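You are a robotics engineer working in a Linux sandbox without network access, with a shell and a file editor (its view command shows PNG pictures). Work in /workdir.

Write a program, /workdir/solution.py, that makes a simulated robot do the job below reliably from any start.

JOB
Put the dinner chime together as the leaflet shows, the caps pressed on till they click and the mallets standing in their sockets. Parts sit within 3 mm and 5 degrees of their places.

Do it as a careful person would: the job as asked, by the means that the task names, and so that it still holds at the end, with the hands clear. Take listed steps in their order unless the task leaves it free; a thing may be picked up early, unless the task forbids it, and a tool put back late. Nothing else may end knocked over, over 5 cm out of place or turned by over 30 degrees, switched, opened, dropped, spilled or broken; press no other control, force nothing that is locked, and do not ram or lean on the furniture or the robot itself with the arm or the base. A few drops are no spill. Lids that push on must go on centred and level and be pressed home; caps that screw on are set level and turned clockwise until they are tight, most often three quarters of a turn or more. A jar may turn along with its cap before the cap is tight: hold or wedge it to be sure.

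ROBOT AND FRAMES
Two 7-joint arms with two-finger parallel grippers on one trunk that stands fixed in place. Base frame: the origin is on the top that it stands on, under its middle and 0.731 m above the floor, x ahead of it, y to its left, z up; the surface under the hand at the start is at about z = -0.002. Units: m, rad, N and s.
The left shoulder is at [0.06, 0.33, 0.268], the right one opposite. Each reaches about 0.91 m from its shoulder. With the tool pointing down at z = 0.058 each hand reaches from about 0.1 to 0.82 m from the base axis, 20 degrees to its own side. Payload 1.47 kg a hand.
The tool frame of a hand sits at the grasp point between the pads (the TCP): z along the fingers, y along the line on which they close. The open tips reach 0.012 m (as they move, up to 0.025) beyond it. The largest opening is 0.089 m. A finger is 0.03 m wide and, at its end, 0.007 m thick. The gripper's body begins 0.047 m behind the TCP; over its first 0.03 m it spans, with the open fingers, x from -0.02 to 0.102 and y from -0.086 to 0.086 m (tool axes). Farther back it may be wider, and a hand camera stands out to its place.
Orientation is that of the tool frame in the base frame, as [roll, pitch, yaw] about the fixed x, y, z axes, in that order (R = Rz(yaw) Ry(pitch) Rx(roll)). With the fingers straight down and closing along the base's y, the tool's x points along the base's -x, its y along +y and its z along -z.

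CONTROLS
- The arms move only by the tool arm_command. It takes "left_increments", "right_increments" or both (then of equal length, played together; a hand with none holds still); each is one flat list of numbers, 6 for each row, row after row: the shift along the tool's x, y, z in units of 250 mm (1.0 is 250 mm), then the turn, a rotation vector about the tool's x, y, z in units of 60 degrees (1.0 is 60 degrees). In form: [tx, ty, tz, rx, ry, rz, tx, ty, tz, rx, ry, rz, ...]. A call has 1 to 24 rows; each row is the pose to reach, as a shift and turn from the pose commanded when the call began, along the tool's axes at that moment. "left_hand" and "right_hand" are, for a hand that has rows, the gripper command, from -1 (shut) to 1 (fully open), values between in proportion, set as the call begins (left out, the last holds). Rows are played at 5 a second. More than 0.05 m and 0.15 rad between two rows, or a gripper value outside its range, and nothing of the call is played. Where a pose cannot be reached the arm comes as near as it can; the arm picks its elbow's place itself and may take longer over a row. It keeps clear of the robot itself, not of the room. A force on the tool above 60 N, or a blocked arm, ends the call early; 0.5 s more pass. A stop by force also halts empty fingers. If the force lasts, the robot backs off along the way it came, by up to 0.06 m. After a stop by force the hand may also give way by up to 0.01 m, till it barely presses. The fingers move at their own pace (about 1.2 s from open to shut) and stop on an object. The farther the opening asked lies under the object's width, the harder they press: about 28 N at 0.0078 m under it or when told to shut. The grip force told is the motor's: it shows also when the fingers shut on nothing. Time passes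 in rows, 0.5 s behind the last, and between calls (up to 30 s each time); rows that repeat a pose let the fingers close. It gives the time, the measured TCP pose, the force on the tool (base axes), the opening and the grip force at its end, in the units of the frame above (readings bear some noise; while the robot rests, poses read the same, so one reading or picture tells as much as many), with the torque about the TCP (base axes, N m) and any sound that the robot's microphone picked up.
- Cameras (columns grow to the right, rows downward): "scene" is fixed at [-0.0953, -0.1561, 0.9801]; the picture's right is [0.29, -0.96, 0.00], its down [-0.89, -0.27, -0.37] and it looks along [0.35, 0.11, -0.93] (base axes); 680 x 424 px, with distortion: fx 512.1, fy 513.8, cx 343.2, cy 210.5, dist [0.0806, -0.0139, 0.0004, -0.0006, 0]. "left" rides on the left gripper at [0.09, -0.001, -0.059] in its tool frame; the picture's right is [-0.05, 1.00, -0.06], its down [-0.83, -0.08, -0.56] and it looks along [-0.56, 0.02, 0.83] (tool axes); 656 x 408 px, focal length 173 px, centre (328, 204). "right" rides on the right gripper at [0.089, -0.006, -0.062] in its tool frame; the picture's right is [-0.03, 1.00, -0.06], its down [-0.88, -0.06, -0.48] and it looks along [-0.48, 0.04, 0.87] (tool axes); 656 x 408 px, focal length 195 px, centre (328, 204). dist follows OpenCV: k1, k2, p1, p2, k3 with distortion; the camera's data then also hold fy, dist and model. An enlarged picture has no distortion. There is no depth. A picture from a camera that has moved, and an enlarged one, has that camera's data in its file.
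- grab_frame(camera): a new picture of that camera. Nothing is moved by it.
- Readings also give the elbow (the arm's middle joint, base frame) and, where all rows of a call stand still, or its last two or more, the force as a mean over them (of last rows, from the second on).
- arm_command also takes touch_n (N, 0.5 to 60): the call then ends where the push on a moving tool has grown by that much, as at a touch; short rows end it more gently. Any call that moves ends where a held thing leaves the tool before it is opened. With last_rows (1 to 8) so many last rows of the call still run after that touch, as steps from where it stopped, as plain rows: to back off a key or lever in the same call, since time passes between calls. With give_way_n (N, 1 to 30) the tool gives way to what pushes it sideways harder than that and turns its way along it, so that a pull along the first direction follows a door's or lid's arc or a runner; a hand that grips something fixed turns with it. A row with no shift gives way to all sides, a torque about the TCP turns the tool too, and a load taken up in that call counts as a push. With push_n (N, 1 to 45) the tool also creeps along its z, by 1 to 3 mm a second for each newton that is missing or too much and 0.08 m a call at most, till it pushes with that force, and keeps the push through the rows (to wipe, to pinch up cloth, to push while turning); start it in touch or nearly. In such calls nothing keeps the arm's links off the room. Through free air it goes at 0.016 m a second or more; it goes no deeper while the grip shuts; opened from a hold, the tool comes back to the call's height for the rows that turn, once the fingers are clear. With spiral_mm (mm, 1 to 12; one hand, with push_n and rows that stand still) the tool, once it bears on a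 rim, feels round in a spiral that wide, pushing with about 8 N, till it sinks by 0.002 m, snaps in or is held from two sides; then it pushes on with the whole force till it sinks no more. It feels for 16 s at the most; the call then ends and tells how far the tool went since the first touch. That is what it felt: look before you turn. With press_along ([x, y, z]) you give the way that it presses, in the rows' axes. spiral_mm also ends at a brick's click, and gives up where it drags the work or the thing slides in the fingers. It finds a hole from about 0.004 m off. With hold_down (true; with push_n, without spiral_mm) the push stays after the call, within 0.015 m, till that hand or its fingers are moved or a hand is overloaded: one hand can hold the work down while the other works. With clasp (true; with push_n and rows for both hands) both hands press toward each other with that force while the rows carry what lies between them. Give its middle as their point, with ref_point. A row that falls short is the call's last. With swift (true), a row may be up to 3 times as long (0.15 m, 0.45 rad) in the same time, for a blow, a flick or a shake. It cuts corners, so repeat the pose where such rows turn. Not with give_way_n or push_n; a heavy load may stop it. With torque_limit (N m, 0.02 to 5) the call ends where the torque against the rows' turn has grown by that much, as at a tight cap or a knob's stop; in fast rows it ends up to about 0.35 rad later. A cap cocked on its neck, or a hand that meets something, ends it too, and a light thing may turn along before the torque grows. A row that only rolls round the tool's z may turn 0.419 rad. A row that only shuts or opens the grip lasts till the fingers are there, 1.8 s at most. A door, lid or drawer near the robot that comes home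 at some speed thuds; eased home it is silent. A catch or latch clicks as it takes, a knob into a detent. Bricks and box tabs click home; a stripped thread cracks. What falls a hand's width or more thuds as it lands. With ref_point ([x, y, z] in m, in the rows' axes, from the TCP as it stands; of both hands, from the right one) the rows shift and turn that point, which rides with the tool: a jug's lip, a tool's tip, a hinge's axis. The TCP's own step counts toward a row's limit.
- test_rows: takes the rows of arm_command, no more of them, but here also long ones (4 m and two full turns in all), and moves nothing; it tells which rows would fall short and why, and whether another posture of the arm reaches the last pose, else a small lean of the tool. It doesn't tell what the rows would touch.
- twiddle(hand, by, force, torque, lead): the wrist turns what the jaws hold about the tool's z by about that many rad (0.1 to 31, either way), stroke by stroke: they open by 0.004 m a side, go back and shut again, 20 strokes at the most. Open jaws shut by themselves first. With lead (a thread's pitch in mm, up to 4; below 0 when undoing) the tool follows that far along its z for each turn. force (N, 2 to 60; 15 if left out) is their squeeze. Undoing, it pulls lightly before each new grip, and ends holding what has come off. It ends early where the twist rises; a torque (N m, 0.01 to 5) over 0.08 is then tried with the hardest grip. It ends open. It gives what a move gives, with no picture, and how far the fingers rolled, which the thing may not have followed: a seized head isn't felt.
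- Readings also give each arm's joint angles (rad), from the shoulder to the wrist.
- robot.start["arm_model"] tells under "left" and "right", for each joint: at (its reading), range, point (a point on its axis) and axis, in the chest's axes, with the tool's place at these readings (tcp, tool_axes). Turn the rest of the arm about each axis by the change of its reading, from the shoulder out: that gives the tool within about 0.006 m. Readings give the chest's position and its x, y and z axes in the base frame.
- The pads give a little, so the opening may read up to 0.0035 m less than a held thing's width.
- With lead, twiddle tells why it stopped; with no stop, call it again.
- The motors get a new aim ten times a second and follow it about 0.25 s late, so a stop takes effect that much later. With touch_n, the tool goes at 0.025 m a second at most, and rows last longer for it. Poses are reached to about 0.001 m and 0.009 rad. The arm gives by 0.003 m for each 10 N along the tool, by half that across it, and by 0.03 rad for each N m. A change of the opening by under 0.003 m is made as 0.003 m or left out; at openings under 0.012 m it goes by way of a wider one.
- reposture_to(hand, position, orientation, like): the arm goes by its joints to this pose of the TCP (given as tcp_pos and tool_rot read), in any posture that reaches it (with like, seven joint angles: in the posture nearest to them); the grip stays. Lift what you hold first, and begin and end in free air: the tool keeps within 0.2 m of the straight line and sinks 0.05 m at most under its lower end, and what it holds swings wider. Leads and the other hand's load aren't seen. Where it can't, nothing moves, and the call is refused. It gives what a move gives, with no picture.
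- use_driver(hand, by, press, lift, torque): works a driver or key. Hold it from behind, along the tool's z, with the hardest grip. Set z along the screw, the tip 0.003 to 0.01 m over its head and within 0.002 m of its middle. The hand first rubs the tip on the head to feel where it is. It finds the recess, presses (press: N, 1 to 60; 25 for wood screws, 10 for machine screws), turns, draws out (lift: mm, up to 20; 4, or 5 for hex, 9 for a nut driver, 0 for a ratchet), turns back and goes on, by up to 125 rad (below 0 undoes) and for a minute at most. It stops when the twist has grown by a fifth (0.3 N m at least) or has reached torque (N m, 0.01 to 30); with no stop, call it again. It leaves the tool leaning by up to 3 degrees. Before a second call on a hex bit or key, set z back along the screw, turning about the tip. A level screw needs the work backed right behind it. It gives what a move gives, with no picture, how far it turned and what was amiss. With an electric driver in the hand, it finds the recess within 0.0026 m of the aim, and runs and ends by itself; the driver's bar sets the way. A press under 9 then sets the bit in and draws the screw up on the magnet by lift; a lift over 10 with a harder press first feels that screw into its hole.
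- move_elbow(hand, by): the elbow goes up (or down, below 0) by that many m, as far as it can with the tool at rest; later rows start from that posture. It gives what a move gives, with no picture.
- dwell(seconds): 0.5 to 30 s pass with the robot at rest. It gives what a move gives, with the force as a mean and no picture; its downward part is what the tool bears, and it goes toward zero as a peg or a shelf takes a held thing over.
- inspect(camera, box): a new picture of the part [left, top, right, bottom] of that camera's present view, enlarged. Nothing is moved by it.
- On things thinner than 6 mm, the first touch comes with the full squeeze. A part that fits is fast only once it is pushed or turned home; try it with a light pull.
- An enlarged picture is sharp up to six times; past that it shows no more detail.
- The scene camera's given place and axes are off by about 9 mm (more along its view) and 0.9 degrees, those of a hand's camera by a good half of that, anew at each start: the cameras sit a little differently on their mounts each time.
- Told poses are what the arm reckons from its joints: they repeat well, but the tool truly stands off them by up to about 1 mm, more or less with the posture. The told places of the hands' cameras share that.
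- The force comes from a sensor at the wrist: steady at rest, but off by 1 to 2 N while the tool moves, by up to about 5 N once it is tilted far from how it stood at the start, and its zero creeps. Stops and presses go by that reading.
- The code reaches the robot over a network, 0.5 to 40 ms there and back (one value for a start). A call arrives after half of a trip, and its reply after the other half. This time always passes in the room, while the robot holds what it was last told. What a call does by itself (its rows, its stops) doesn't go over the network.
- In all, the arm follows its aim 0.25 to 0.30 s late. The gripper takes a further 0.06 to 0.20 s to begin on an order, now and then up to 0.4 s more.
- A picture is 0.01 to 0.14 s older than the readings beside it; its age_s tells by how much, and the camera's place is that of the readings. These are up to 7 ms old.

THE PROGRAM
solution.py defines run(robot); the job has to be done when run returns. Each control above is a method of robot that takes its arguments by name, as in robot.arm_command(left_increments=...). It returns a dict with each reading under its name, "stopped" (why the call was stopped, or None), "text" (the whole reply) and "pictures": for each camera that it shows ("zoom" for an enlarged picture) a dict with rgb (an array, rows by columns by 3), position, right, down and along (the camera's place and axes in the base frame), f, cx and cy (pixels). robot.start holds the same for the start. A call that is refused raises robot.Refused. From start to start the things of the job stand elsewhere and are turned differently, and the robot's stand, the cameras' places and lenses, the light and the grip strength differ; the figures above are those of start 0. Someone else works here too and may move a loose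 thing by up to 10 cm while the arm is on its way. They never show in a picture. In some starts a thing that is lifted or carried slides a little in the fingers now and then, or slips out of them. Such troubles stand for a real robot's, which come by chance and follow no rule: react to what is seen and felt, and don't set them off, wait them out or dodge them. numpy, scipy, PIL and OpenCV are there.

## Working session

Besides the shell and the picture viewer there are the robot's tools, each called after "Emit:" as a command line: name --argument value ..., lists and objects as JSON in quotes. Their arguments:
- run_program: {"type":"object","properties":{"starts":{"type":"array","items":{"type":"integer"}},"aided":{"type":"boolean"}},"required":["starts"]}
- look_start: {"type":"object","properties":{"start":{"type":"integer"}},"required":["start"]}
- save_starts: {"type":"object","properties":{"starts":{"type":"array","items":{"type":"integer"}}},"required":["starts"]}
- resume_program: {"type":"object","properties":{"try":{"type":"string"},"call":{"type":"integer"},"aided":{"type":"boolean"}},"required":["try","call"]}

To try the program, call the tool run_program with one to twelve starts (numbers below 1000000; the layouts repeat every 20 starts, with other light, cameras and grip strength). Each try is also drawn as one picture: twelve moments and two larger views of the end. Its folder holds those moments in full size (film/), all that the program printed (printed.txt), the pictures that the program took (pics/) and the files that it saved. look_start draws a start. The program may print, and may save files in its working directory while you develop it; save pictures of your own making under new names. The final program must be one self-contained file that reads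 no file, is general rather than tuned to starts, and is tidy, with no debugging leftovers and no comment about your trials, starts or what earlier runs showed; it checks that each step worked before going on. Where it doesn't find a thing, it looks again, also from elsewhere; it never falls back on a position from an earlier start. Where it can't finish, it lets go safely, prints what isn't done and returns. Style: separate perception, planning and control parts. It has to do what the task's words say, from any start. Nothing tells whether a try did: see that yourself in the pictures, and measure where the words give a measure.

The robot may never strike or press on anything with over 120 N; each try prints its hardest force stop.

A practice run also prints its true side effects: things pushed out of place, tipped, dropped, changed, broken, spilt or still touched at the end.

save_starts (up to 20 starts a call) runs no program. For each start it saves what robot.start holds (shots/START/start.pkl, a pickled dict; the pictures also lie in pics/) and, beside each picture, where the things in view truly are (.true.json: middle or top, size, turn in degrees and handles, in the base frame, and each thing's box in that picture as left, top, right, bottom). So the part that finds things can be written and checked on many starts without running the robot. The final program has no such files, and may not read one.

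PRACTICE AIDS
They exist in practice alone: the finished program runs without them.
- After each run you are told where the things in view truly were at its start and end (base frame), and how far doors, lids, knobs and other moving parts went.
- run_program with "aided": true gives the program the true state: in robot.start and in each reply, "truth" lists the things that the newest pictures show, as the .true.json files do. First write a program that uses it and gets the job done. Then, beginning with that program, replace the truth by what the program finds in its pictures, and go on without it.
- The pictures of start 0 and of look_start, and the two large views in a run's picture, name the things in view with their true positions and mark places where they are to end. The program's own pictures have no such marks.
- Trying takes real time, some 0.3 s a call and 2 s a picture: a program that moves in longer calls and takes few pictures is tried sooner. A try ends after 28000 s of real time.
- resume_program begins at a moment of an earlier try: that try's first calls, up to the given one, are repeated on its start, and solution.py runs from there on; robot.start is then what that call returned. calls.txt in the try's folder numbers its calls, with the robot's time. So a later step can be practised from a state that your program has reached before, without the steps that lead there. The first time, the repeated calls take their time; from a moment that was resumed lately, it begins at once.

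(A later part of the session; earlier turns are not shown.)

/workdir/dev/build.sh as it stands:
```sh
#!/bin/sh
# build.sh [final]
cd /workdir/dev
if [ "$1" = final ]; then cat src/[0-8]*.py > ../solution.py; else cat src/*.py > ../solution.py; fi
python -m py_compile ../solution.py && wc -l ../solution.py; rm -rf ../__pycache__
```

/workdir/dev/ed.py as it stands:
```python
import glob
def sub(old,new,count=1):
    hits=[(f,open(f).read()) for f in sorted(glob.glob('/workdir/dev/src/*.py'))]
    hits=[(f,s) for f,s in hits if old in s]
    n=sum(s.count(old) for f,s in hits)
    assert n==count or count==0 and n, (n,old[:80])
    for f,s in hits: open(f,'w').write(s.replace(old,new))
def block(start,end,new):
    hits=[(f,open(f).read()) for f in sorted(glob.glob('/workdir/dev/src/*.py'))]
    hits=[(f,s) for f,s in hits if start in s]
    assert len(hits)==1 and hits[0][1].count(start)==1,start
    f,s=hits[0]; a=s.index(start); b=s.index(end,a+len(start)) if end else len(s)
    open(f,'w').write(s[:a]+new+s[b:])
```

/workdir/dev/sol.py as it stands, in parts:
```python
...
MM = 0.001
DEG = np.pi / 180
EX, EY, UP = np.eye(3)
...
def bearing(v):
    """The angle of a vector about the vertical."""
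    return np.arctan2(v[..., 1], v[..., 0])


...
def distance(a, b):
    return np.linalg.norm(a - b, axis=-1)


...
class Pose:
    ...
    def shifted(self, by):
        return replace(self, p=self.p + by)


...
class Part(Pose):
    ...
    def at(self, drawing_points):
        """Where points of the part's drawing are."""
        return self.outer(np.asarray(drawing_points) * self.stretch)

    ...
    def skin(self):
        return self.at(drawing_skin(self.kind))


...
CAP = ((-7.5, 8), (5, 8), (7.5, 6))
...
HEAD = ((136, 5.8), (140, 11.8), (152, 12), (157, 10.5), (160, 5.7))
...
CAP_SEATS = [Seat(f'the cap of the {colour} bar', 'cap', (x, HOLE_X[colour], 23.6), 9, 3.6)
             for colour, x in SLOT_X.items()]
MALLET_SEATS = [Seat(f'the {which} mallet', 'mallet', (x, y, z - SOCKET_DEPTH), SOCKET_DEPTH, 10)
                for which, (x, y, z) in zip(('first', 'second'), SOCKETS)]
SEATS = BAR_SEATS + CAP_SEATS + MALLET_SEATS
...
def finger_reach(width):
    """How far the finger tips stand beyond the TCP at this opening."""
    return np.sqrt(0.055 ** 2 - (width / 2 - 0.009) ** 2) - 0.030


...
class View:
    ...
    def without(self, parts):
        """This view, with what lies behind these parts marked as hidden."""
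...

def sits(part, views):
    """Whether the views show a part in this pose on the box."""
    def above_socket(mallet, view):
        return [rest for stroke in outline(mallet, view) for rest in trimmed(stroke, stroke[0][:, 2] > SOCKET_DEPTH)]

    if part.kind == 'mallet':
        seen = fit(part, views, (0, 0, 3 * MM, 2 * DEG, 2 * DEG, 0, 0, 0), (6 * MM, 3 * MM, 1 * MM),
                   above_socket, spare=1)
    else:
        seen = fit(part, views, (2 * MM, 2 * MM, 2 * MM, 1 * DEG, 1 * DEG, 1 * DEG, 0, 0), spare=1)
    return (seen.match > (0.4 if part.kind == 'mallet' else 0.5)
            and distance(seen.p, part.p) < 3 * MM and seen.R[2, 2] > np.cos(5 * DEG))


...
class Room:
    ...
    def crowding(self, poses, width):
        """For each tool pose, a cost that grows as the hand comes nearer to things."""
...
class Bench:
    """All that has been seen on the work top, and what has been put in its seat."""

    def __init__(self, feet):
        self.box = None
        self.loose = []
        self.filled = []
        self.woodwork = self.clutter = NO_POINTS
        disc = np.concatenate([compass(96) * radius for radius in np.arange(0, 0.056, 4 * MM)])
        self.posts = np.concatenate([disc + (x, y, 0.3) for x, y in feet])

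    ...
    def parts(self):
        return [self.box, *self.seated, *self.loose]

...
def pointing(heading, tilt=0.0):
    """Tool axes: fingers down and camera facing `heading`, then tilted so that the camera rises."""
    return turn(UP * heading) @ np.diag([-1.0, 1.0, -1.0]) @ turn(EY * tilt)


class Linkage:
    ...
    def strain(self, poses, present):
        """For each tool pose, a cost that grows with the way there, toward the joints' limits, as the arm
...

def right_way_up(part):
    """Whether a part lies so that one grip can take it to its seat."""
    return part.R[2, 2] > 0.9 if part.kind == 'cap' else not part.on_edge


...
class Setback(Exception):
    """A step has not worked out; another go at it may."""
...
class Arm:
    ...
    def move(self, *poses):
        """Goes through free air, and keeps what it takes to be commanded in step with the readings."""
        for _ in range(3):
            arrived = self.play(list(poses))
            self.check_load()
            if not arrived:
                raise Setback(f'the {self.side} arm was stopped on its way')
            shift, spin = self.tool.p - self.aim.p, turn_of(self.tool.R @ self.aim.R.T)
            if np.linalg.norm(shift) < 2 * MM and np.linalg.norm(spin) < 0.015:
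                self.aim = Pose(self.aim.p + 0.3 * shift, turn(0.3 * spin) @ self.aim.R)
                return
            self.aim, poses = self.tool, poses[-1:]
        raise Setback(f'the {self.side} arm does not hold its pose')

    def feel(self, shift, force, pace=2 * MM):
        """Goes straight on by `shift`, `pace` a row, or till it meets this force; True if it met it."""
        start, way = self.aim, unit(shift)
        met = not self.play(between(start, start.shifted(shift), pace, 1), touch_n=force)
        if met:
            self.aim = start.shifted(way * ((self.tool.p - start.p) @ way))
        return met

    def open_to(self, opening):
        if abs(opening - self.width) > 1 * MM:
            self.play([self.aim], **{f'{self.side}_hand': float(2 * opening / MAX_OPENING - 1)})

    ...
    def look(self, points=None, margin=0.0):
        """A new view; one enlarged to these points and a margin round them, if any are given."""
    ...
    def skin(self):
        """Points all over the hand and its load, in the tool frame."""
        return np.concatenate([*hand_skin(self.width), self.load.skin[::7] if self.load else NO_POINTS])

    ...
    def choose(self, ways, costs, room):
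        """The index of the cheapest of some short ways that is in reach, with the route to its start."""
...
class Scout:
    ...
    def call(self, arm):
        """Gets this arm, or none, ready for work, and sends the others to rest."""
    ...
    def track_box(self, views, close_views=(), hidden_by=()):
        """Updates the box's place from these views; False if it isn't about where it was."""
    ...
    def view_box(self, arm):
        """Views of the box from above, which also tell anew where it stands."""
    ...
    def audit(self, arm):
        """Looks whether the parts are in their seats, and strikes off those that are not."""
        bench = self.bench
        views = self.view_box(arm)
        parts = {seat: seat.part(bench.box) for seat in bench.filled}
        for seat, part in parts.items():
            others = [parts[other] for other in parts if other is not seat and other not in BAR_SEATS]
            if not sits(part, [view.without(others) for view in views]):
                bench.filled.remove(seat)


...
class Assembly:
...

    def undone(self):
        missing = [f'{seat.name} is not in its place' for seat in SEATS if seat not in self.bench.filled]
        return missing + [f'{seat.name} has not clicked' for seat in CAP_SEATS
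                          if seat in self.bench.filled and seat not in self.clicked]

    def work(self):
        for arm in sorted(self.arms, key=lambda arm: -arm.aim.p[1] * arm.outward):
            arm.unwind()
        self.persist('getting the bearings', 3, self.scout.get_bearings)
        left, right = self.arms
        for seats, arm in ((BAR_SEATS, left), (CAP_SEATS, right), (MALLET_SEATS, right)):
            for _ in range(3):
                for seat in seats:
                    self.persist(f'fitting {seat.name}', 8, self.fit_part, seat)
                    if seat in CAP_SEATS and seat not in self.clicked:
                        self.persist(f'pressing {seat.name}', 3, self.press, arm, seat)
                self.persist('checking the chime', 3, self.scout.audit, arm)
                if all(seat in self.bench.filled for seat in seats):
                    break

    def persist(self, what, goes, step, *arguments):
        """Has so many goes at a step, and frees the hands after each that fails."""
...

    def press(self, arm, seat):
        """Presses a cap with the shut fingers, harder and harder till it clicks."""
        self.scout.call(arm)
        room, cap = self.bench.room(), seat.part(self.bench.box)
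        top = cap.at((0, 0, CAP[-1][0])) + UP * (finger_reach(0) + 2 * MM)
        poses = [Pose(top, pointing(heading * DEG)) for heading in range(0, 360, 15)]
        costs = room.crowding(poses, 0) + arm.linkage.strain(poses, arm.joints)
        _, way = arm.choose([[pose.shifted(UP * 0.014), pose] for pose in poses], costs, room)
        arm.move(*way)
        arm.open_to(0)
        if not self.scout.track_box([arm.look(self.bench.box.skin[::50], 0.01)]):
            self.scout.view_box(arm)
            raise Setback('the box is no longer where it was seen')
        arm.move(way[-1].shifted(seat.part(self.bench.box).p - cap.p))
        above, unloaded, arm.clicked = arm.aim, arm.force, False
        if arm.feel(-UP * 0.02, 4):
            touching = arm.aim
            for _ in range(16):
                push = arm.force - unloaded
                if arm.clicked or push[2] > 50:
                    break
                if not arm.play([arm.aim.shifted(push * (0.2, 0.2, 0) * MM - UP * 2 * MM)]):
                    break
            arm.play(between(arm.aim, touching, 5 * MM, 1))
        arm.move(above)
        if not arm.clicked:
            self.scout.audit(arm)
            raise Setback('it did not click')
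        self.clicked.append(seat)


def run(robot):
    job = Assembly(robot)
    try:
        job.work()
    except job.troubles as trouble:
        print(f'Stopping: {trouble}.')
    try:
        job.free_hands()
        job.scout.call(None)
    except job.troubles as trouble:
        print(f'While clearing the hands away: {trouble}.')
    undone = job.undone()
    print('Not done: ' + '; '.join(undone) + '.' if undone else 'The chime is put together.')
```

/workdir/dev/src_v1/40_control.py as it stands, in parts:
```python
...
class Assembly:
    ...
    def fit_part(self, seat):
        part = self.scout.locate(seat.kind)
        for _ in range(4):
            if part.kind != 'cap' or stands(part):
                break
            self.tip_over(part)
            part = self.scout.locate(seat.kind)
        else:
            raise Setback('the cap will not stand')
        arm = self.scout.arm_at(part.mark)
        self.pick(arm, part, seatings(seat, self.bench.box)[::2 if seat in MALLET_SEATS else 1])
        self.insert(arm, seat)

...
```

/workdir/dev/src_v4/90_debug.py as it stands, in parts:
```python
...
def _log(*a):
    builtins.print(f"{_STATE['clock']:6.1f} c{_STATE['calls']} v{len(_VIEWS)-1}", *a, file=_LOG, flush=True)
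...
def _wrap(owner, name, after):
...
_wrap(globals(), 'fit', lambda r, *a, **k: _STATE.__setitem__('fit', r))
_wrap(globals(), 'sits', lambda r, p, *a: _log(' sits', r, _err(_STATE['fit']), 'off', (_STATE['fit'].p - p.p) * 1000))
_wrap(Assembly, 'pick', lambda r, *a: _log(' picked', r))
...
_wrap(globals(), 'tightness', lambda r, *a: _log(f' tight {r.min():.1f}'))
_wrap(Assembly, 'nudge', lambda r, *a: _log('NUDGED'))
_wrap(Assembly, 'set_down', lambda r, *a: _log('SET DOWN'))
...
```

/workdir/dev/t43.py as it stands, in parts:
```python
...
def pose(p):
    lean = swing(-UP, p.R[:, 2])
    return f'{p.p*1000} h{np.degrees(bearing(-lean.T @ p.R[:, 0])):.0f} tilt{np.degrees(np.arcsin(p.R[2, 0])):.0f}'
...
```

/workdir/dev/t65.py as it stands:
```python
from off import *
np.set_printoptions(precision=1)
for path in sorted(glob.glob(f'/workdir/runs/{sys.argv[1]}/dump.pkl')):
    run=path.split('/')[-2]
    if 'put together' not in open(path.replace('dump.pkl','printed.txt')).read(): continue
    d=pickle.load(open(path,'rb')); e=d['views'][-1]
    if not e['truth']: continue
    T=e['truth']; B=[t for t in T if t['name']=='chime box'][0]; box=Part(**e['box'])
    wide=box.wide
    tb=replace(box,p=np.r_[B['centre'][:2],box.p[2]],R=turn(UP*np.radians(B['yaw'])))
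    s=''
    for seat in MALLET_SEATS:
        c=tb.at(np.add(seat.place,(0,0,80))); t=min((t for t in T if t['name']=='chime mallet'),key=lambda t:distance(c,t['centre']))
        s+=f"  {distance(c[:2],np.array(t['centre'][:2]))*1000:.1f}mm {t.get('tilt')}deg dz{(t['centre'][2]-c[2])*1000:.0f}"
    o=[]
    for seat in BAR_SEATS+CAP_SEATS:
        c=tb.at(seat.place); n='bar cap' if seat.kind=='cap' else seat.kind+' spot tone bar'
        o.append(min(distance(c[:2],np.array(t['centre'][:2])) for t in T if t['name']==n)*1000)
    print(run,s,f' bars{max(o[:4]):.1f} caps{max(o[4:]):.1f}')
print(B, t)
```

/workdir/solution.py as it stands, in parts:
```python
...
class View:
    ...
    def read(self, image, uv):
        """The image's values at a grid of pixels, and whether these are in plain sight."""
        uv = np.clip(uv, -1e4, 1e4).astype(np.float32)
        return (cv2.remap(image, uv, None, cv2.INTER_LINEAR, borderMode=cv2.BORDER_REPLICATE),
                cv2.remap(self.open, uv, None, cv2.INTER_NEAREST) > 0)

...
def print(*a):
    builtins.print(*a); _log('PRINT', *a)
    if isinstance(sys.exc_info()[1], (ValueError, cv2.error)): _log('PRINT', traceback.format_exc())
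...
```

```bash
cd /workdir/dev && grep -h ' sits ' ../runs/0[2-4]*/log.txt | grep mallet | grep -o 'tilt[0-9.]*/[0-9]*' | sed 's/tilt//' | awk -F/ '{a[$2]=a[$2]" "$1} END{for(k in a) print k":"a[k]}'; sed -n '/^def fit(/,/^# ====/p' src/10_perception.py
```

```text
0: 0.1 0.2 0.1 0.4 0.3 0.3 0.1 0.2 0.3 0.3 0.1 0.1 0.1 0.4
1: 1.3 0.9 0.8 1.1 1.5 0.6 1.0 1.1 0.6
2: 1.9 2.1 2.0 2.1 1.8 1.6 2.0 2.1 1.8 1.7 2.0 2.2 1.9 1.5 1.8 1.6 2.3 2.0 2.4 2.3 1.7 2.0 1.7 1.8 1.8 1.7
3: 2.7 2.2 2.9 2.2 2.4 2.4 2.7 2.3 2.7
87: 2.6 1.5 2.1
92: 1.6
def fit(part, views, doubt, reaches=(3 * MM, 1.5 * MM, 0.8 * MM), strokes_of=outline, frame=None,
        cameras=(), hints=None, spare=0, play=0.15 * MM):
    """Moves a part till its outline lies on the edges in the views.

    `doubt` tells how far off it may be: three shifts and three turns in `frame` (the base's
    axes at its origin, if none is given), then its two stretches. Each view may be off a
    little by itself. The errors of `cameras` are fitted too. `hints` tell where each view
    shows the part to begin with. The result's `match` is the share of the outline in sight
    that lies on an edge, within twice `play`, in all but the `spare` worst views.
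    """
    frame = frame or Pose(part.p, np.eye(3))
    local = frame.seeing(part)
    spread = list(doubt) + ([4 * MM] * 3 + [0.6 * DEG] * 3) * len(cameras)
    n = len(spread)
    for view in views:
        scale = view.pixels_per_metre(part.mark) * MM
        spread += [0.25 * scale, 0.25 * scale, max(0.4, 0.1 * scale)]
    spread = np.maximum(spread, 1e-7)
    x = np.concatenate([np.zeros(8), *(camera.error for camera in cameras), np.zeros(3 * len(views))])

    def posed(x):
        for camera, error in zip(cameras, x[8:n].reshape(-1, 6)):
            camera.error = error.copy()
        for view in views if cameras else ():
            view.eye = view.camera.corrected(view.told)
        moved = frame.carrying(Pose(x[:3], turn(x[3:6])).carrying(local))
        return replace(moved, wide=part.wide + x[6], tall=part.tall + x[7])

    def misses(x):
        now = posed(x)
        return np.concatenate([np.sum((view.project(now.at(points)) + own[:2] - edge) * normal, axis=1) + own[2]
                               for view, (points, edge, normal, _), own
                               in zip(views, traces, x[n:].reshape(-1, 3))])

    for k, reach in enumerate(reaches):
        guesses = hints if hints and k == 0 else [posed(x)] * len(views)
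        traces = [trace_edges(guess, view, strokes_of(guess, view), reach)
                  for guess, view in zip(guesses, views)]
        found = np.concatenate([trace[3] for trace in traces])
        if found.sum() < 12:
            return replace(part, match=0.0)
        fine = np.concatenate([np.full(len(trace[3]), max(0.6, play * view.pixels_per_metre(part.mark)))
                               for trace, view in zip(traces, views)])
        for _ in range(5):
            miss = misses(x)
            tolerance = np.maximum(fine, 1.5 * np.median(abs(miss[found])))
            weight = found / (1 + (miss / tolerance) ** 2) / fine ** 2
            slopes = np.column_stack([(misses(x + 0.01 * step) - miss) / 0.01 for step in np.diag(spread)])
            normal_matrix = slopes.T @ (slopes * weight[:, None]) + np.eye(len(x))
            x = x - spread * np.linalg.solve(normal_matrix, slopes.T @ (weight * miss) + x / spread)
    hits = np.split(found & (abs(misses(x)) < 2 * fine), np.cumsum([len(trace[3]) for trace in traces[:-1]]))
    hits.sort(key=lambda some: some.sum() / (len(some) + 20))
    return replace(posed(x), match=float(np.mean([some.sum() / max(len(some), 30) for some in hits[spare:]])))


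# =============================================================================
```

```bash
cd /workdir/dev && cat > e56.py <<'E'
from ed import *
sub('''def sits(part, views):
    """Whether the views show a part in this pose on the box."""''','''def as_seated(part, views):
    """A part as the views show it about in this pose on the box; None if they don't."""''')
sub("""    return (seen.match > (0.4 if part.kind == 'mallet' else 0.5)
            and distance(seen.p, part.p) < 3 * MM and seen.R[2, 2] > np.cos(5 * DEG))""",
"""    clear = seen.match > (0.4 if part.kind == 'mallet' else 0.5)
    return seen if clear and distance(seen.p, part.p) < 3 * MM and seen.R[2, 2] > np.cos(5 * DEG) else None""")
sub('''        """Looks whether the parts are in their seats, and strikes off those that are not."""''',
'''        """Looks whether the parts are in their seats, strikes off those that are not, and notes leaning mallets."""''')
sub("""        for seat, part in parts.items():
            others =""","""        bench.leaning = {}
        for seat, part in parts.items():
            others =""")
sub("""            if not sits(part, [view.without(others) for view in views]):
                bench.filled.remove(seat)
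""","""            seen = as_seated(part, [view.without(others) for view in views])
            if seen is None:
                bench.filled.remove(seat)
            elif seat in MALLET_SEATS and seen.R[2, 2] < np.cos(1.4 * DEG):
                bench.leaning[seat] = bearing(seen.R[:, 2])
""")
sub("""        self.filled = []
""","""        self.filled = []
        self.leaning = {}
""")
sub('''    """All that has been seen on the work top, and what has been put in its seat."""''',
'''    """All that has been seen on the work top, which seats are filled, and which way a mallet leans in its seat."""''')
sub("""            for _ in range(3):
                for seat in seats:
""","""            for _ in range(4):
                for seat in seats:
""")
sub("""                self.persist('checking the chime', 3, self.scout.audit, arm)
                if all(seat in self.bench.filled for seat in seats):
""","""                    if seat in self.bench.leaning:
                        self.persist(f'straightening {seat.name}', 3, self.straighten, arm, seat)
                self.persist('checking the chime', 3, self.scout.audit, arm)
                if all(seat in self.bench.filled for seat in seats) and not self.bench.leaning:
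""")
block("    def undone(self):","    def work(self):",'''    def undone(self):
        filled = self.bench.filled
        return ([f'{seat.name} is not in its place' for seat in SEATS if seat not in filled]
                + [f'{seat.name} has not clicked' for seat in CAP_SEATS if seat in filled and seat not in self.clicked]
                + [f'{seat.name} leans a little in its socket' for seat in self.bench.leaning])

''')
block("    def press(self, arm, seat):","        above, unloaded, arm.clicked",'''    def reach_over(self, arm, seat, poses, costs, opening, height):
        """Brings the hand to a height over the best of these tool poses, which go with a seat if the box has moved."""
        self.scout.call(arm)
        room, place = self.bench.room(), self.bench.box.at(seat.place)
        costs = costs + room.crowding(poses, opening) + arm.linkage.strain(poses, arm.joints)
        _, way = arm.choose([[pose.shifted(UP * height), pose] for pose in poses], costs, room)
        arm.move(*way)
        arm.open_to(opening)
        if not self.scout.track_box([arm.look(self.bench.box.skin[::50], 0.01)]):
            self.scout.view_box(arm)
            raise Setback('the box is no longer where it was seen')
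        arm.move(way[-1].shifted(self.bench.box.at(seat.place) - place))

    def press(self, arm, seat):
        """Presses a cap with the shut fingers, harder and harder till it clicks."""
        top = seat.part(self.bench.box).at((0, 0, CAP[-1][0])) + UP * (finger_reach(0) + 2 * MM)
        self.reach_over(arm, seat, [Pose(top, pointing(heading * DEG)) for heading in range(0, 360, 15)], 0, 0, 0.014)
''')
sub("""        self.clicked.append(seat)

""",'''        self.clicked.append(seat)

    def straighten(self, arm, seat):
        """Stands up a mallet that leans in the play of its socket, by narrowing the fingers round its head."""
        mallet = seat.part(self.bench.box)
        head = 2 * max(radius for _, radius in HEAD) * mallet.wide * MM
        self.reach_over(arm, seat, *straddling_poses(mallet, self.bench.leaning[seat]), head + 0.028, 0.04)
        above = arm.aim
        blocked = arm.feel(-UP * 0.04, 4)
        if not blocked:
            for play in (12, 8, 4.5, 1):
                arm.open_to(head + play * MM)
            arm.play([arm.aim] * 8)
            arm.open_to(head + 0.028)
        arm.move(above)
        if blocked:
            raise Setback('the fingers did not get round its head')

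''')
sub('''def right_way_up(part):''','''def straddling_poses(mallet, lean):
    """Tool poses in which the fingers close on a standing mallet's head along the bearing `lean`, with their costs."""
    options = list(product((-90, 90), (0, -15, 15, -30, 30), (0, -15, 15, 30)))
    axes = [pointing(lean + (side + skew) * DEG, tilt * DEG) for side, skew, tilt in options]
    return [Pose(mallet.mark - 0.012 * R[:, 2], R) for R in axes], np.abs(options) @ (0, 0.2, 0.05)


def right_way_up(part):''')
sub("_wrap(globals(), 'sits', lambda r, p, *a: _log(' sits', r,","_wrap(globals(), 'as_seated', lambda r, p, *a: _log(' sits', r is not None,")
E
python e56.py && ./build.sh && tail -22 ../runs/042_start180/log.txt | grep -v sits | cut -c1-150;  grep ' sits ' ../runs/042_start1*/log.txt | grep mallet | cut -c1-150
```

```text
2281 ../solution.py
1103.4 c630 v160  hover True mallet m0.88 at[ 427.9 -163.1    1. ] err[ 0.4  0.5 -0.7] tilt86.8/87 tall0.957/0.950
1109.2 c632 v160   feel False of-40.0 z29.9 w14.0 F[ 0.2  0.1 -0.1]
1112.5 c634 v160  picked True
1112.5 c635 v160  choose right cost3.5 rank0 [ 321.8 -193.7  170. ] h98 tilt-50 roll0 top284 q[ 0.6  0.3 -0.8  2.4  1.1  1.  -2.8]
1122.9 c639 v161  held mallet m1.00 at[ 311.6 -118.4   54.7] err[-0.7  0.9  0.2] tilt0.3/0 tall0.957/0.950 moved [ 0.5 -0.2 -0.4] [ 0.1  0.4 -0.1] w8.
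1122.9 c640 v162  track True box m0.96 at[323.7 -19.   39.3] err[-0.3  1.  -0.8] tilt0.0/0 dyaw0.4
1129.0 c642 v162   feel True of-46.6 z125.6 w8.1 F[0.2 0.  0.9]
1132.3 c644 v162 SEATED the second mallet
1132.3 c645 v162  choose right cost2.1 rank0 [206.3  -0.4 262.5] h-140 tilt14 roll0 top263 q[ 0.1 -0.4 -0.2  2.8  0.9  1.2  0.8]
1143.5 c652 v165  track True box m0.97 at[323.7 -19.5  39.3] err[-0.3  0.5 -0.8] tilt0.0/0 dyaw0.4
1150.3 c655 v165 PRINT The chime is put together.
1150.3 c655 v165 PRINT clock 1150 calls 655 views 166 cpu 116
../runs/042_start175/log.txt: 854.6 c552 v121  sits False mallet m0.21 at[ 360.3 -133.9   12.3] err[-31.5  42.6  74. ] tilt1.6/92 tall0.908/0.906 off 
../runs/042_start175/log.txt: 981.5 c628 v142  sits True mallet m0.83 at[ 360.1 -134.     8.5] err[-0.4 -0.9 -0.9] tilt2.3/3 tall0.908/0.906 off [ 0. 
../runs/042_start175/log.txt: 981.5 c628 v142  sits True mallet m0.80 at[ 286.1 -147.7    8.7] err[-0.2 -0.7 -0.6] tilt1.0/1 tall0.908/0.906 off [ 0. 
../runs/042_start176/log.txt: 913.0 c557 v127  sits False mallet m0.06 at[ 99.6 139.1   1.1] err[133.9  64.1  71.4] tilt2.6/87 tall0.954/0.950 off [  
../runs/042_start176/log.txt:1061.1 c648 v150  sits True mallet m0.81 at[ 99.8 139.3  11.8] err[ 0.2 -0.   1.1] tilt1.8/2 tall0.954/0.950 off [-0.   0
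../runs/042_start176/log.txt:1061.1 c648 v150  sits True mallet m0.83 at[171.9 159.4  11.7] err[ 0.3 -0.1  1.1] tilt1.1/1 tall0.954/0.950 off [-0.   0
../runs/042_start180/log.txt: 928.1 c529 v134  sits False mallet m0.22 at[ 389.9 -113.3    1.8] err[-55.1  94.4  72.3] tilt1.5/87 tall0.957/0.950 off 
../runs/042_start180/log.txt:1143.5 c652 v165  sits True mallet m0.77 at[ 390.2 -113.    10.6] err[0.2 1.  0.1] tilt2.7/3 tall0.957/0.950 off [-0. -0.
../runs/042_start180/log.txt:1143.5 c652 v165  sits True mallet m0.74 at[ 311.8 -119.1   10.8] err[-0.6  0.7  0.4] tilt0.6/1 tall0.957/0.950 off [-0. 
../runs/042_start185/log.txt:1107.6 c630 v161  sits False mallet m0.07 at[ 321.1 -158.5    2.5] err[-66.3  92.9  70.8] tilt2.1/87 tall0.893/0.894 off 
../runs/042_start185/log.txt:1249.0 c712 v182  sits True mallet m0.85 at[ 320.7 -157.9    1.9] err[-0.1 -0.4 -0.6] tilt0.4/0 tall0.893/0.894 off [-0. 
../runs/042_start185/log.txt:1249.0 c712 v182  sits True mallet m0.87 at[ 247.8 -160.8    2.4] err[-0.2 -0.8 -0.2] tilt1.7/2 tall0.893/0.894 off [ 0. 
```

```bash
cd /workdir/dev && python - <<'E'
from ed import *
sub("if all(seat in self.bench.filled for seat in seats) and not self.bench.leaning:","if all(seat in self.bench.filled and seat not in self.bench.leaning for seat in seats):")
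sub("_wrap(Assembly, 'nudge',","_wrap(Assembly, 'straighten', lambda r, *a: _log('STRAIGHTENED'))\n_wrap(Assembly, 'nudge',")
E
python resume.py 042_start180 652
```

```text
230627 ['the blue bar', 'the cap of the blue bar', 'the cap of the green bar', 'the cap of the red bar', 'the cap of the yellow bar', 'the first mallet', 'the green bar', 'the red bar', 'the second mallet', 'the yellow bar']
```

Emit:
resume_program --try "042_start180" --call 652 --aided true

```text
start 180: the program ran to its end; ended at 1210 s after 45 calls; force stops 0; side effects: none; picture: runs/043_start180/film.png
truly, at the start (base frame, m): chime box middle [0.324, -0.02, 0.031], turned -86.0 degrees; red spot tone bar middle [0.262, 0.231, 0.014], turned 92.0 degrees; yellow spot tone bar middle [0.248, 0.18, 0.014], turned 87.0 degrees; green spot tone bar middle [0.265, 0.342, 0.014], turned 86.0 degrees; blue spot tone bar middle [0.272, 0.289, 0.014], turned -85.0 degrees; chime mallet middle [0.307, -0.283, 0.017], turned -85.0 degrees; chime mallet middle [0.311, -0.337, 0.017], turned -85.0 degrees; bar cap middle [0.301, -0.168, 0.005], turned -82.0 degrees; bar cap middle [0.23, -0.241, 0.011], turned 49.0 degrees; bar cap middle [0.329, -0.212, 0.011], turned -113.0 degrees; bar cap middle [0.399, -0.219, 0.011], turned 154.0 degrees; leaflet middle [0.538, 0.011, 0.118], turned -89.0 degrees; mallet tray middle [0.313, -0.283, 0.008], turned -85.0 degrees; bar tray middle [0.262, 0.257, 0.004], turned -88.0 degrees
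truly, at the end (base frame, m): chime box middle [0.324, -0.02, 0.031], turned -86.0 degrees; red spot tone bar middle [0.318, 0.068, 0.049], turned -85.0 degrees; yellow spot tone bar middle [0.322, 0.018, 0.049], turned 94.0 degrees; green spot tone bar middle [0.326, -0.033, 0.049], turned -85.0 degrees; blue spot tone bar middle [0.33, -0.085, 0.049], turned 94.0 degrees; chime mallet middle [0.39, -0.114, 0.087], turned -26.0 degrees; chime mallet middle [0.312, -0.119, 0.087], turned 9.0 degrees; bar cap middle [0.367, 0.021, 0.062], turned 101.0 degrees; bar cap middle [0.369, 0.073, 0.062], turned -174.0 degrees; bar cap middle [0.366, -0.03, 0.062], turned -89.0 degrees; bar cap middle [0.365, -0.082, 0.062], turned -172.0 degrees; mallet tray middle [0.313, -0.283, 0.008], turned -85.0 degrees; yellow t-shirt middle [0.469, -0.504, 0.032], its own corners (two of the hem, then the upper outer ends) [[0.459, -0.429, 0.003], [0.471, -0.497, 0.003], [0.378, -0.557, 0.003], [0.538, -0.447, 0.003]], the middle of its top edge [0.452, -0.586, 0.006], 21% lying open; clothes basket middle [0.459, -0.502, 0.037], turned -176.0 degrees; bar tray middle [0.262, 0.257, 0.004], turned -88.0 degrees
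The chime is put together.
clock 1210 calls 697 views 10 cpu 3
```

```bash
cd /workdir/dev && grep -v 'sits True [^m]' ../runs/043_start180/log.txt | tail -16 | cut -c1-150
```

```text
1158.7 c663 v2  sits True mallet m0.69 at[ 390.5 -113.2   10.3] err[ 0.5  0.7 -0.3] tilt2.7/3 tall0.957/0.950 off [-0.  -0.  -0.3]
1158.7 c663 v2  sits True mallet m0.83 at[ 312.  -119.3   10.5] err[-0.2  0.6  0.1] tilt0.7/1 tall0.957/0.950 off [-0.  -0.  -0.1]
1165.7 c667 v2  choose right cost1.3 rank0 [ 322.7 -131.7  262.5] h-40 tilt14 roll0 top308 q[ 0.5 -0.9 -0.5  2.4 -0.4  1.6 -1.7]
1175.1 c674 v5  track True box m0.94 at[323.6 -19.1  39.3] err[-0.4  0.9 -0.8] tilt0.0/0 dyaw0.5
1175.1 c674 v5  sits True mallet m0.82 at[ 390.2 -112.6   10.5] err[ 0.1  1.2 -0.1] tilt2.5/3 tall0.957/0.950 off [-0.  -0.  -0.1]
1175.1 c674 v5  sits True mallet m0.72 at[ 311.7 -118.7   10.8] err[-0.7  1.   0.3] tilt0.6/1 tall0.957/0.950 off [-0.  -0.   0.2]
1175.1 c675 v5  choose right cost1.4 rank0 [ 390.2 -112.6  164.2] h-35 tilt0 roll0 top263 q[ 1.  -0.5 -0.4  2.4  0.   1.3 -1.8]
1180.4 c678 v6  track True box m0.97 at[323.4 -19.6  39.3] err[-0.6  0.4 -0.8] tilt0.0/0 dyaw0.5
1187.4 c681 v6   feel False of-40.0 z164.2 w51.5 F[ 0.   0.  -0.1]
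1198.2 c688 v6 STRAIGHTENED
1198.2 c689 v6  choose right cost0.8 rank0 [ 322.  -131.6  262.5] h-40 tilt14 roll0 top263 q[ 1.1 -0.2 -0.4  2.3 -0.1  1.  -1.8]
1204.8 c695 v9  track True box m0.98 at[323.7 -19.   39.3] err[-0.3  1.  -0.8] tilt0.0/0 dyaw0.4
1204.8 c695 v9  sits True mallet m0.82 at[ 390.2 -112.5   10.2] err[ 0.2  1.1 -0.3] tilt0.3/0 tall0.957/0.950 off [-0.  -0.  -0.4]
1204.8 c695 v9  sits True mallet m0.74 at[ 311.7 -118.6   10. ] err[-0.5  0.1 -0.4] tilt0.2/0 tall0.957/0.950 off [ 0.   0.  -0.6]
1209.7 c697 v9 PRINT The chime is put together.
1209.7 c697 v9 PRINT clock 1210 calls 697 views 10 cpu 3
```

```bash
cd /workdir/dev && ./build.sh final && cat > lint.py <<'E'
import ast,re,collections,builtins,symtable
s=open('/workdir/solution.py').read(); t=ast.parse(s)
words=collections.Counter([n.id for n in ast.walk(t) if isinstance(n,ast.Name) and isinstance(n.ctx,ast.Load)]+[n.attr for n in ast.walk(t) if isinstance(n,ast.Attribute) and isinstance(n.ctx,ast.Load)])
defs=set()
for n in ast.walk(t):
    if isinstance(n,(ast.FunctionDef,ast.ClassDef)): defs.add(n.name)
    if isinstance(n,ast.alias): defs.add(n.asname or n.name)
    if isinstance(n,ast.Attribute) and isinstance(n.ctx,ast.Store): defs.add(n.attr)
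    if isinstance(n,ast.Name) and isinstance(n.ctx,ast.Store): defs.add(n.id)
print('unused',sorted(d for d in defs if not words[d] and not d.startswith('_')))
for f in ast.walk(t):
    if isinstance(f,ast.FunctionDef):
        loads={n.id for n in ast.walk(f) if isinstance(n,ast.Name) and isinstance(n.ctx,ast.Load)}
        st={n.id for n in ast.walk(f) if isinstance(n,ast.Name) and isinstance(n.ctx,ast.Store)}|{a.arg for a in f.args.args}
        u=st-loads-{'_','self'}
        if u: print('local',f.name,u)
top=symtable.symtable(s,'s','exec'); G={x.get_name() for x in top.get_symbols() if x.is_assigned() or x.is_imported() or x.is_namespace()}
def walk(tb):
    for x in tb.get_symbols():
        if x.is_global() and x.get_name() not in G and not hasattr(builtins,x.get_name()): print('undefined',tb.get_name(),x.get_name())
    for c in tb.get_children(): walk(c)
walk(top)
for k,l in enumerate(s.split('\n')):
    if len(l)>120 or l!=l.rstrip(): print('line',k+1,len(l))
    if re.search(r'debug|trial|truth|TODO|open\(|pickle|practice|earlier run',l): print('word',k+1,l.strip())
print([ (f.name,f.end_lineno-f.lineno) for f in ast.walk(t) if isinstance(f,ast.FunctionDef) and f.end_lineno-f.lineno>28])
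E
python lint.py; cat src/20_obstacles.py
```

```text
2195 ../solution.py
unused ['run']
[('fit', 52), ('standing_things', 37)]
# =============================================================================
# Perception: what else stands about
# =============================================================================

def standing_things(views, table):
    """Points on the edges of whatever stands on the work top, where the views agree on them."""
    step = 4 * MM
    heights = table + np.arange(0, 0.34, 6 * MM)
    area = ((0.1, -0.75), (0.8, 0.7))
    shades = [cv2.GaussianBlur(np.log(view.image.mean(2) + 15), (0, 0), view.f / 300) for view in views]

    def mean(image):
        return cv2.blur(image, (7, 7))

    agreement = []
    for z in heights:
        grid = level_grid(*area, z, step)
        total, squares, count = 0, 0, 0
        for view, shade in zip(views, shades):
            flat, seen = view.sample(shade, grid)
            drop = view.eye.p[2] - z
            seen &= np.linalg.norm(grid[..., :2] - view.eye.p[:2], axis=-1) < 3.5 * drop
            seen = cv2.erode(seen.astype(np.uint8), np.ones((7, 7)))
            slope = np.dstack([cv2.Sobel(flat, cv2.CV_32F, *d) for d in ((1, 0), (0, 1))]) / 8
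            slope *= (seen / np.sqrt(mean((slope ** 2).sum(2)) + 0.012 ** 2))[..., None]
            total, squares, count = total + slope, squares + (slope ** 2).sum(2), count + seen.astype(np.float32)
        shared = ((total ** 2).sum(2) - squares) / np.maximum(count * (count - 1), 12)
        agreement.append(np.where(shared > 0.3, mean(shared), 0))
    agreement = np.array(agreement)
    layer, row, column = np.nonzero(agreement > 0.3)
    points = np.column_stack([grid[row, column, :2], heights[layer]])
    merit = agreement[layer, row, column]
    votes, chances = np.zeros((2, len(points)))
    for view in views:
        seen = view.shows(points)
        u, v = view.project(points[seen]).round().astype(int).T
        best = np.zeros(view.open.shape, np.float32)
        np.maximum.at(best, (v, u), merit[seen])
        chances += seen
        votes[seen] += merit[seen] > 0.9 * cv2.dilate(best, np.ones((5, 5)))[v, u]
    points = points[(votes >= 0.6 * chances) & (points[:, 2] > table + 0.03)]
    return points[cKDTree(points).query_ball_point(points, 0.02, return_length=True) >= 8]


def leaflet_sheet(points, table, width):
    """Points wherever the leaflet may be: on the leaning plane that holds most of the given points."""
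    normals = np.array([turn(UP * heading) @ turn(EY * lean) @ -EX for heading, lean
                        in product(np.arange(-30, 31, 2) * DEG, np.arange(16, 48, 2) * DEG)])
    tallies = np.array([gaussian_filter1d(np.histogram(points @ normal, 300, (-0.9, 0))[0] * 1.0, 1)
                        for normal in normals])
    best, shelf = np.unravel_index(tallies.argmax(), tallies.shape)
    normal, offset = normals[best], -0.9 + (shelf + 0.5) * 3 * MM
    across = unit(np.cross(UP, normal))
    upward = np.cross(normal, across)
    spots = np.sort(points[abs(points @ normal - offset) < 6 * MM] @ across)
    if len(spots) < 100:
        return NO_POINTS
    ends = np.arange(spots[0] - width, spots[-1], 5 * MM)
    held = np.searchsorted(spots, ends + width) - np.searchsorted(spots, ends)
    ends = ends[held > 0.97 * held.max()]
    foot = normal * offset + upward * (table - offset * normal[2]) / upward[2]
    sheet = level_grid((ends[0], 0), (ends[-1] + width, 0.86 * width), 0, 3 * MM).reshape(-1, 3)
    return Pose(foot, np.column_stack([across, upward, normal])).outer(sheet)


def clutter(views, table, box):
    """Points on the leaflet and on the other big things that stand round the work."""
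    points = standing_things(views, table)
    points = points[(abs(box.inner(points) / box.stretch)[:, :2] > np.add(BOX_HALF, 25)).any(1)]
    low = points[(points[:, 2] > table + 0.045) & (points[:, 2] < table + 0.15)]
    if len(low):
        tree = cKDTree(low)
        group = connected_components(tree.sparse_distance_matrix(tree, 0.012), directed=False)[1]
        low = low[np.bincount(group)[group] >= 50]
    return np.concatenate([leaflet_sheet(points, table, LEAFLET_WIDTH * MM * box.wide), low])


def tray_woodwork(views, area, box, parts):
    """Points on the pale wooden rims and rails of the trays, and on the taller rests beside mallets."""
    def near(points, part, margin):
        return np.isfinite(cKDTree(part.skin[:, :2]).query(points[:, :2], distance_upper_bound=margin)[0])

    def layer(height):
        grid = level_grid(*area, box.at((0, 0, height - BOX_HEIGHT))[2], 1.4 * MM)
        warmth = np.array([view.without([box]).tint_at('warm', grid) for view in views])
        return grid[((warmth > 0.08).sum(0) >= 2) & ~(warmth < 0.065).any(0)]

    rests = layer(20)
    wood = np.concatenate([layer(12.5)] + [rests[near(rests, part, 0.04)] for part in parts if part.kind == 'mallet'])
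    for part in (box, *parts):
        wood = wood[~near(wood, part, {'box': 0.015, 'mallet': 4 * MM}.get(part.kind, 1 * MM))]
    return wood
```

```bash
cd /workdir/dev && rm -rf src_v4 && cp -r src src_v4 && ./build.sh
```

```text
2282 ../solution.py
```

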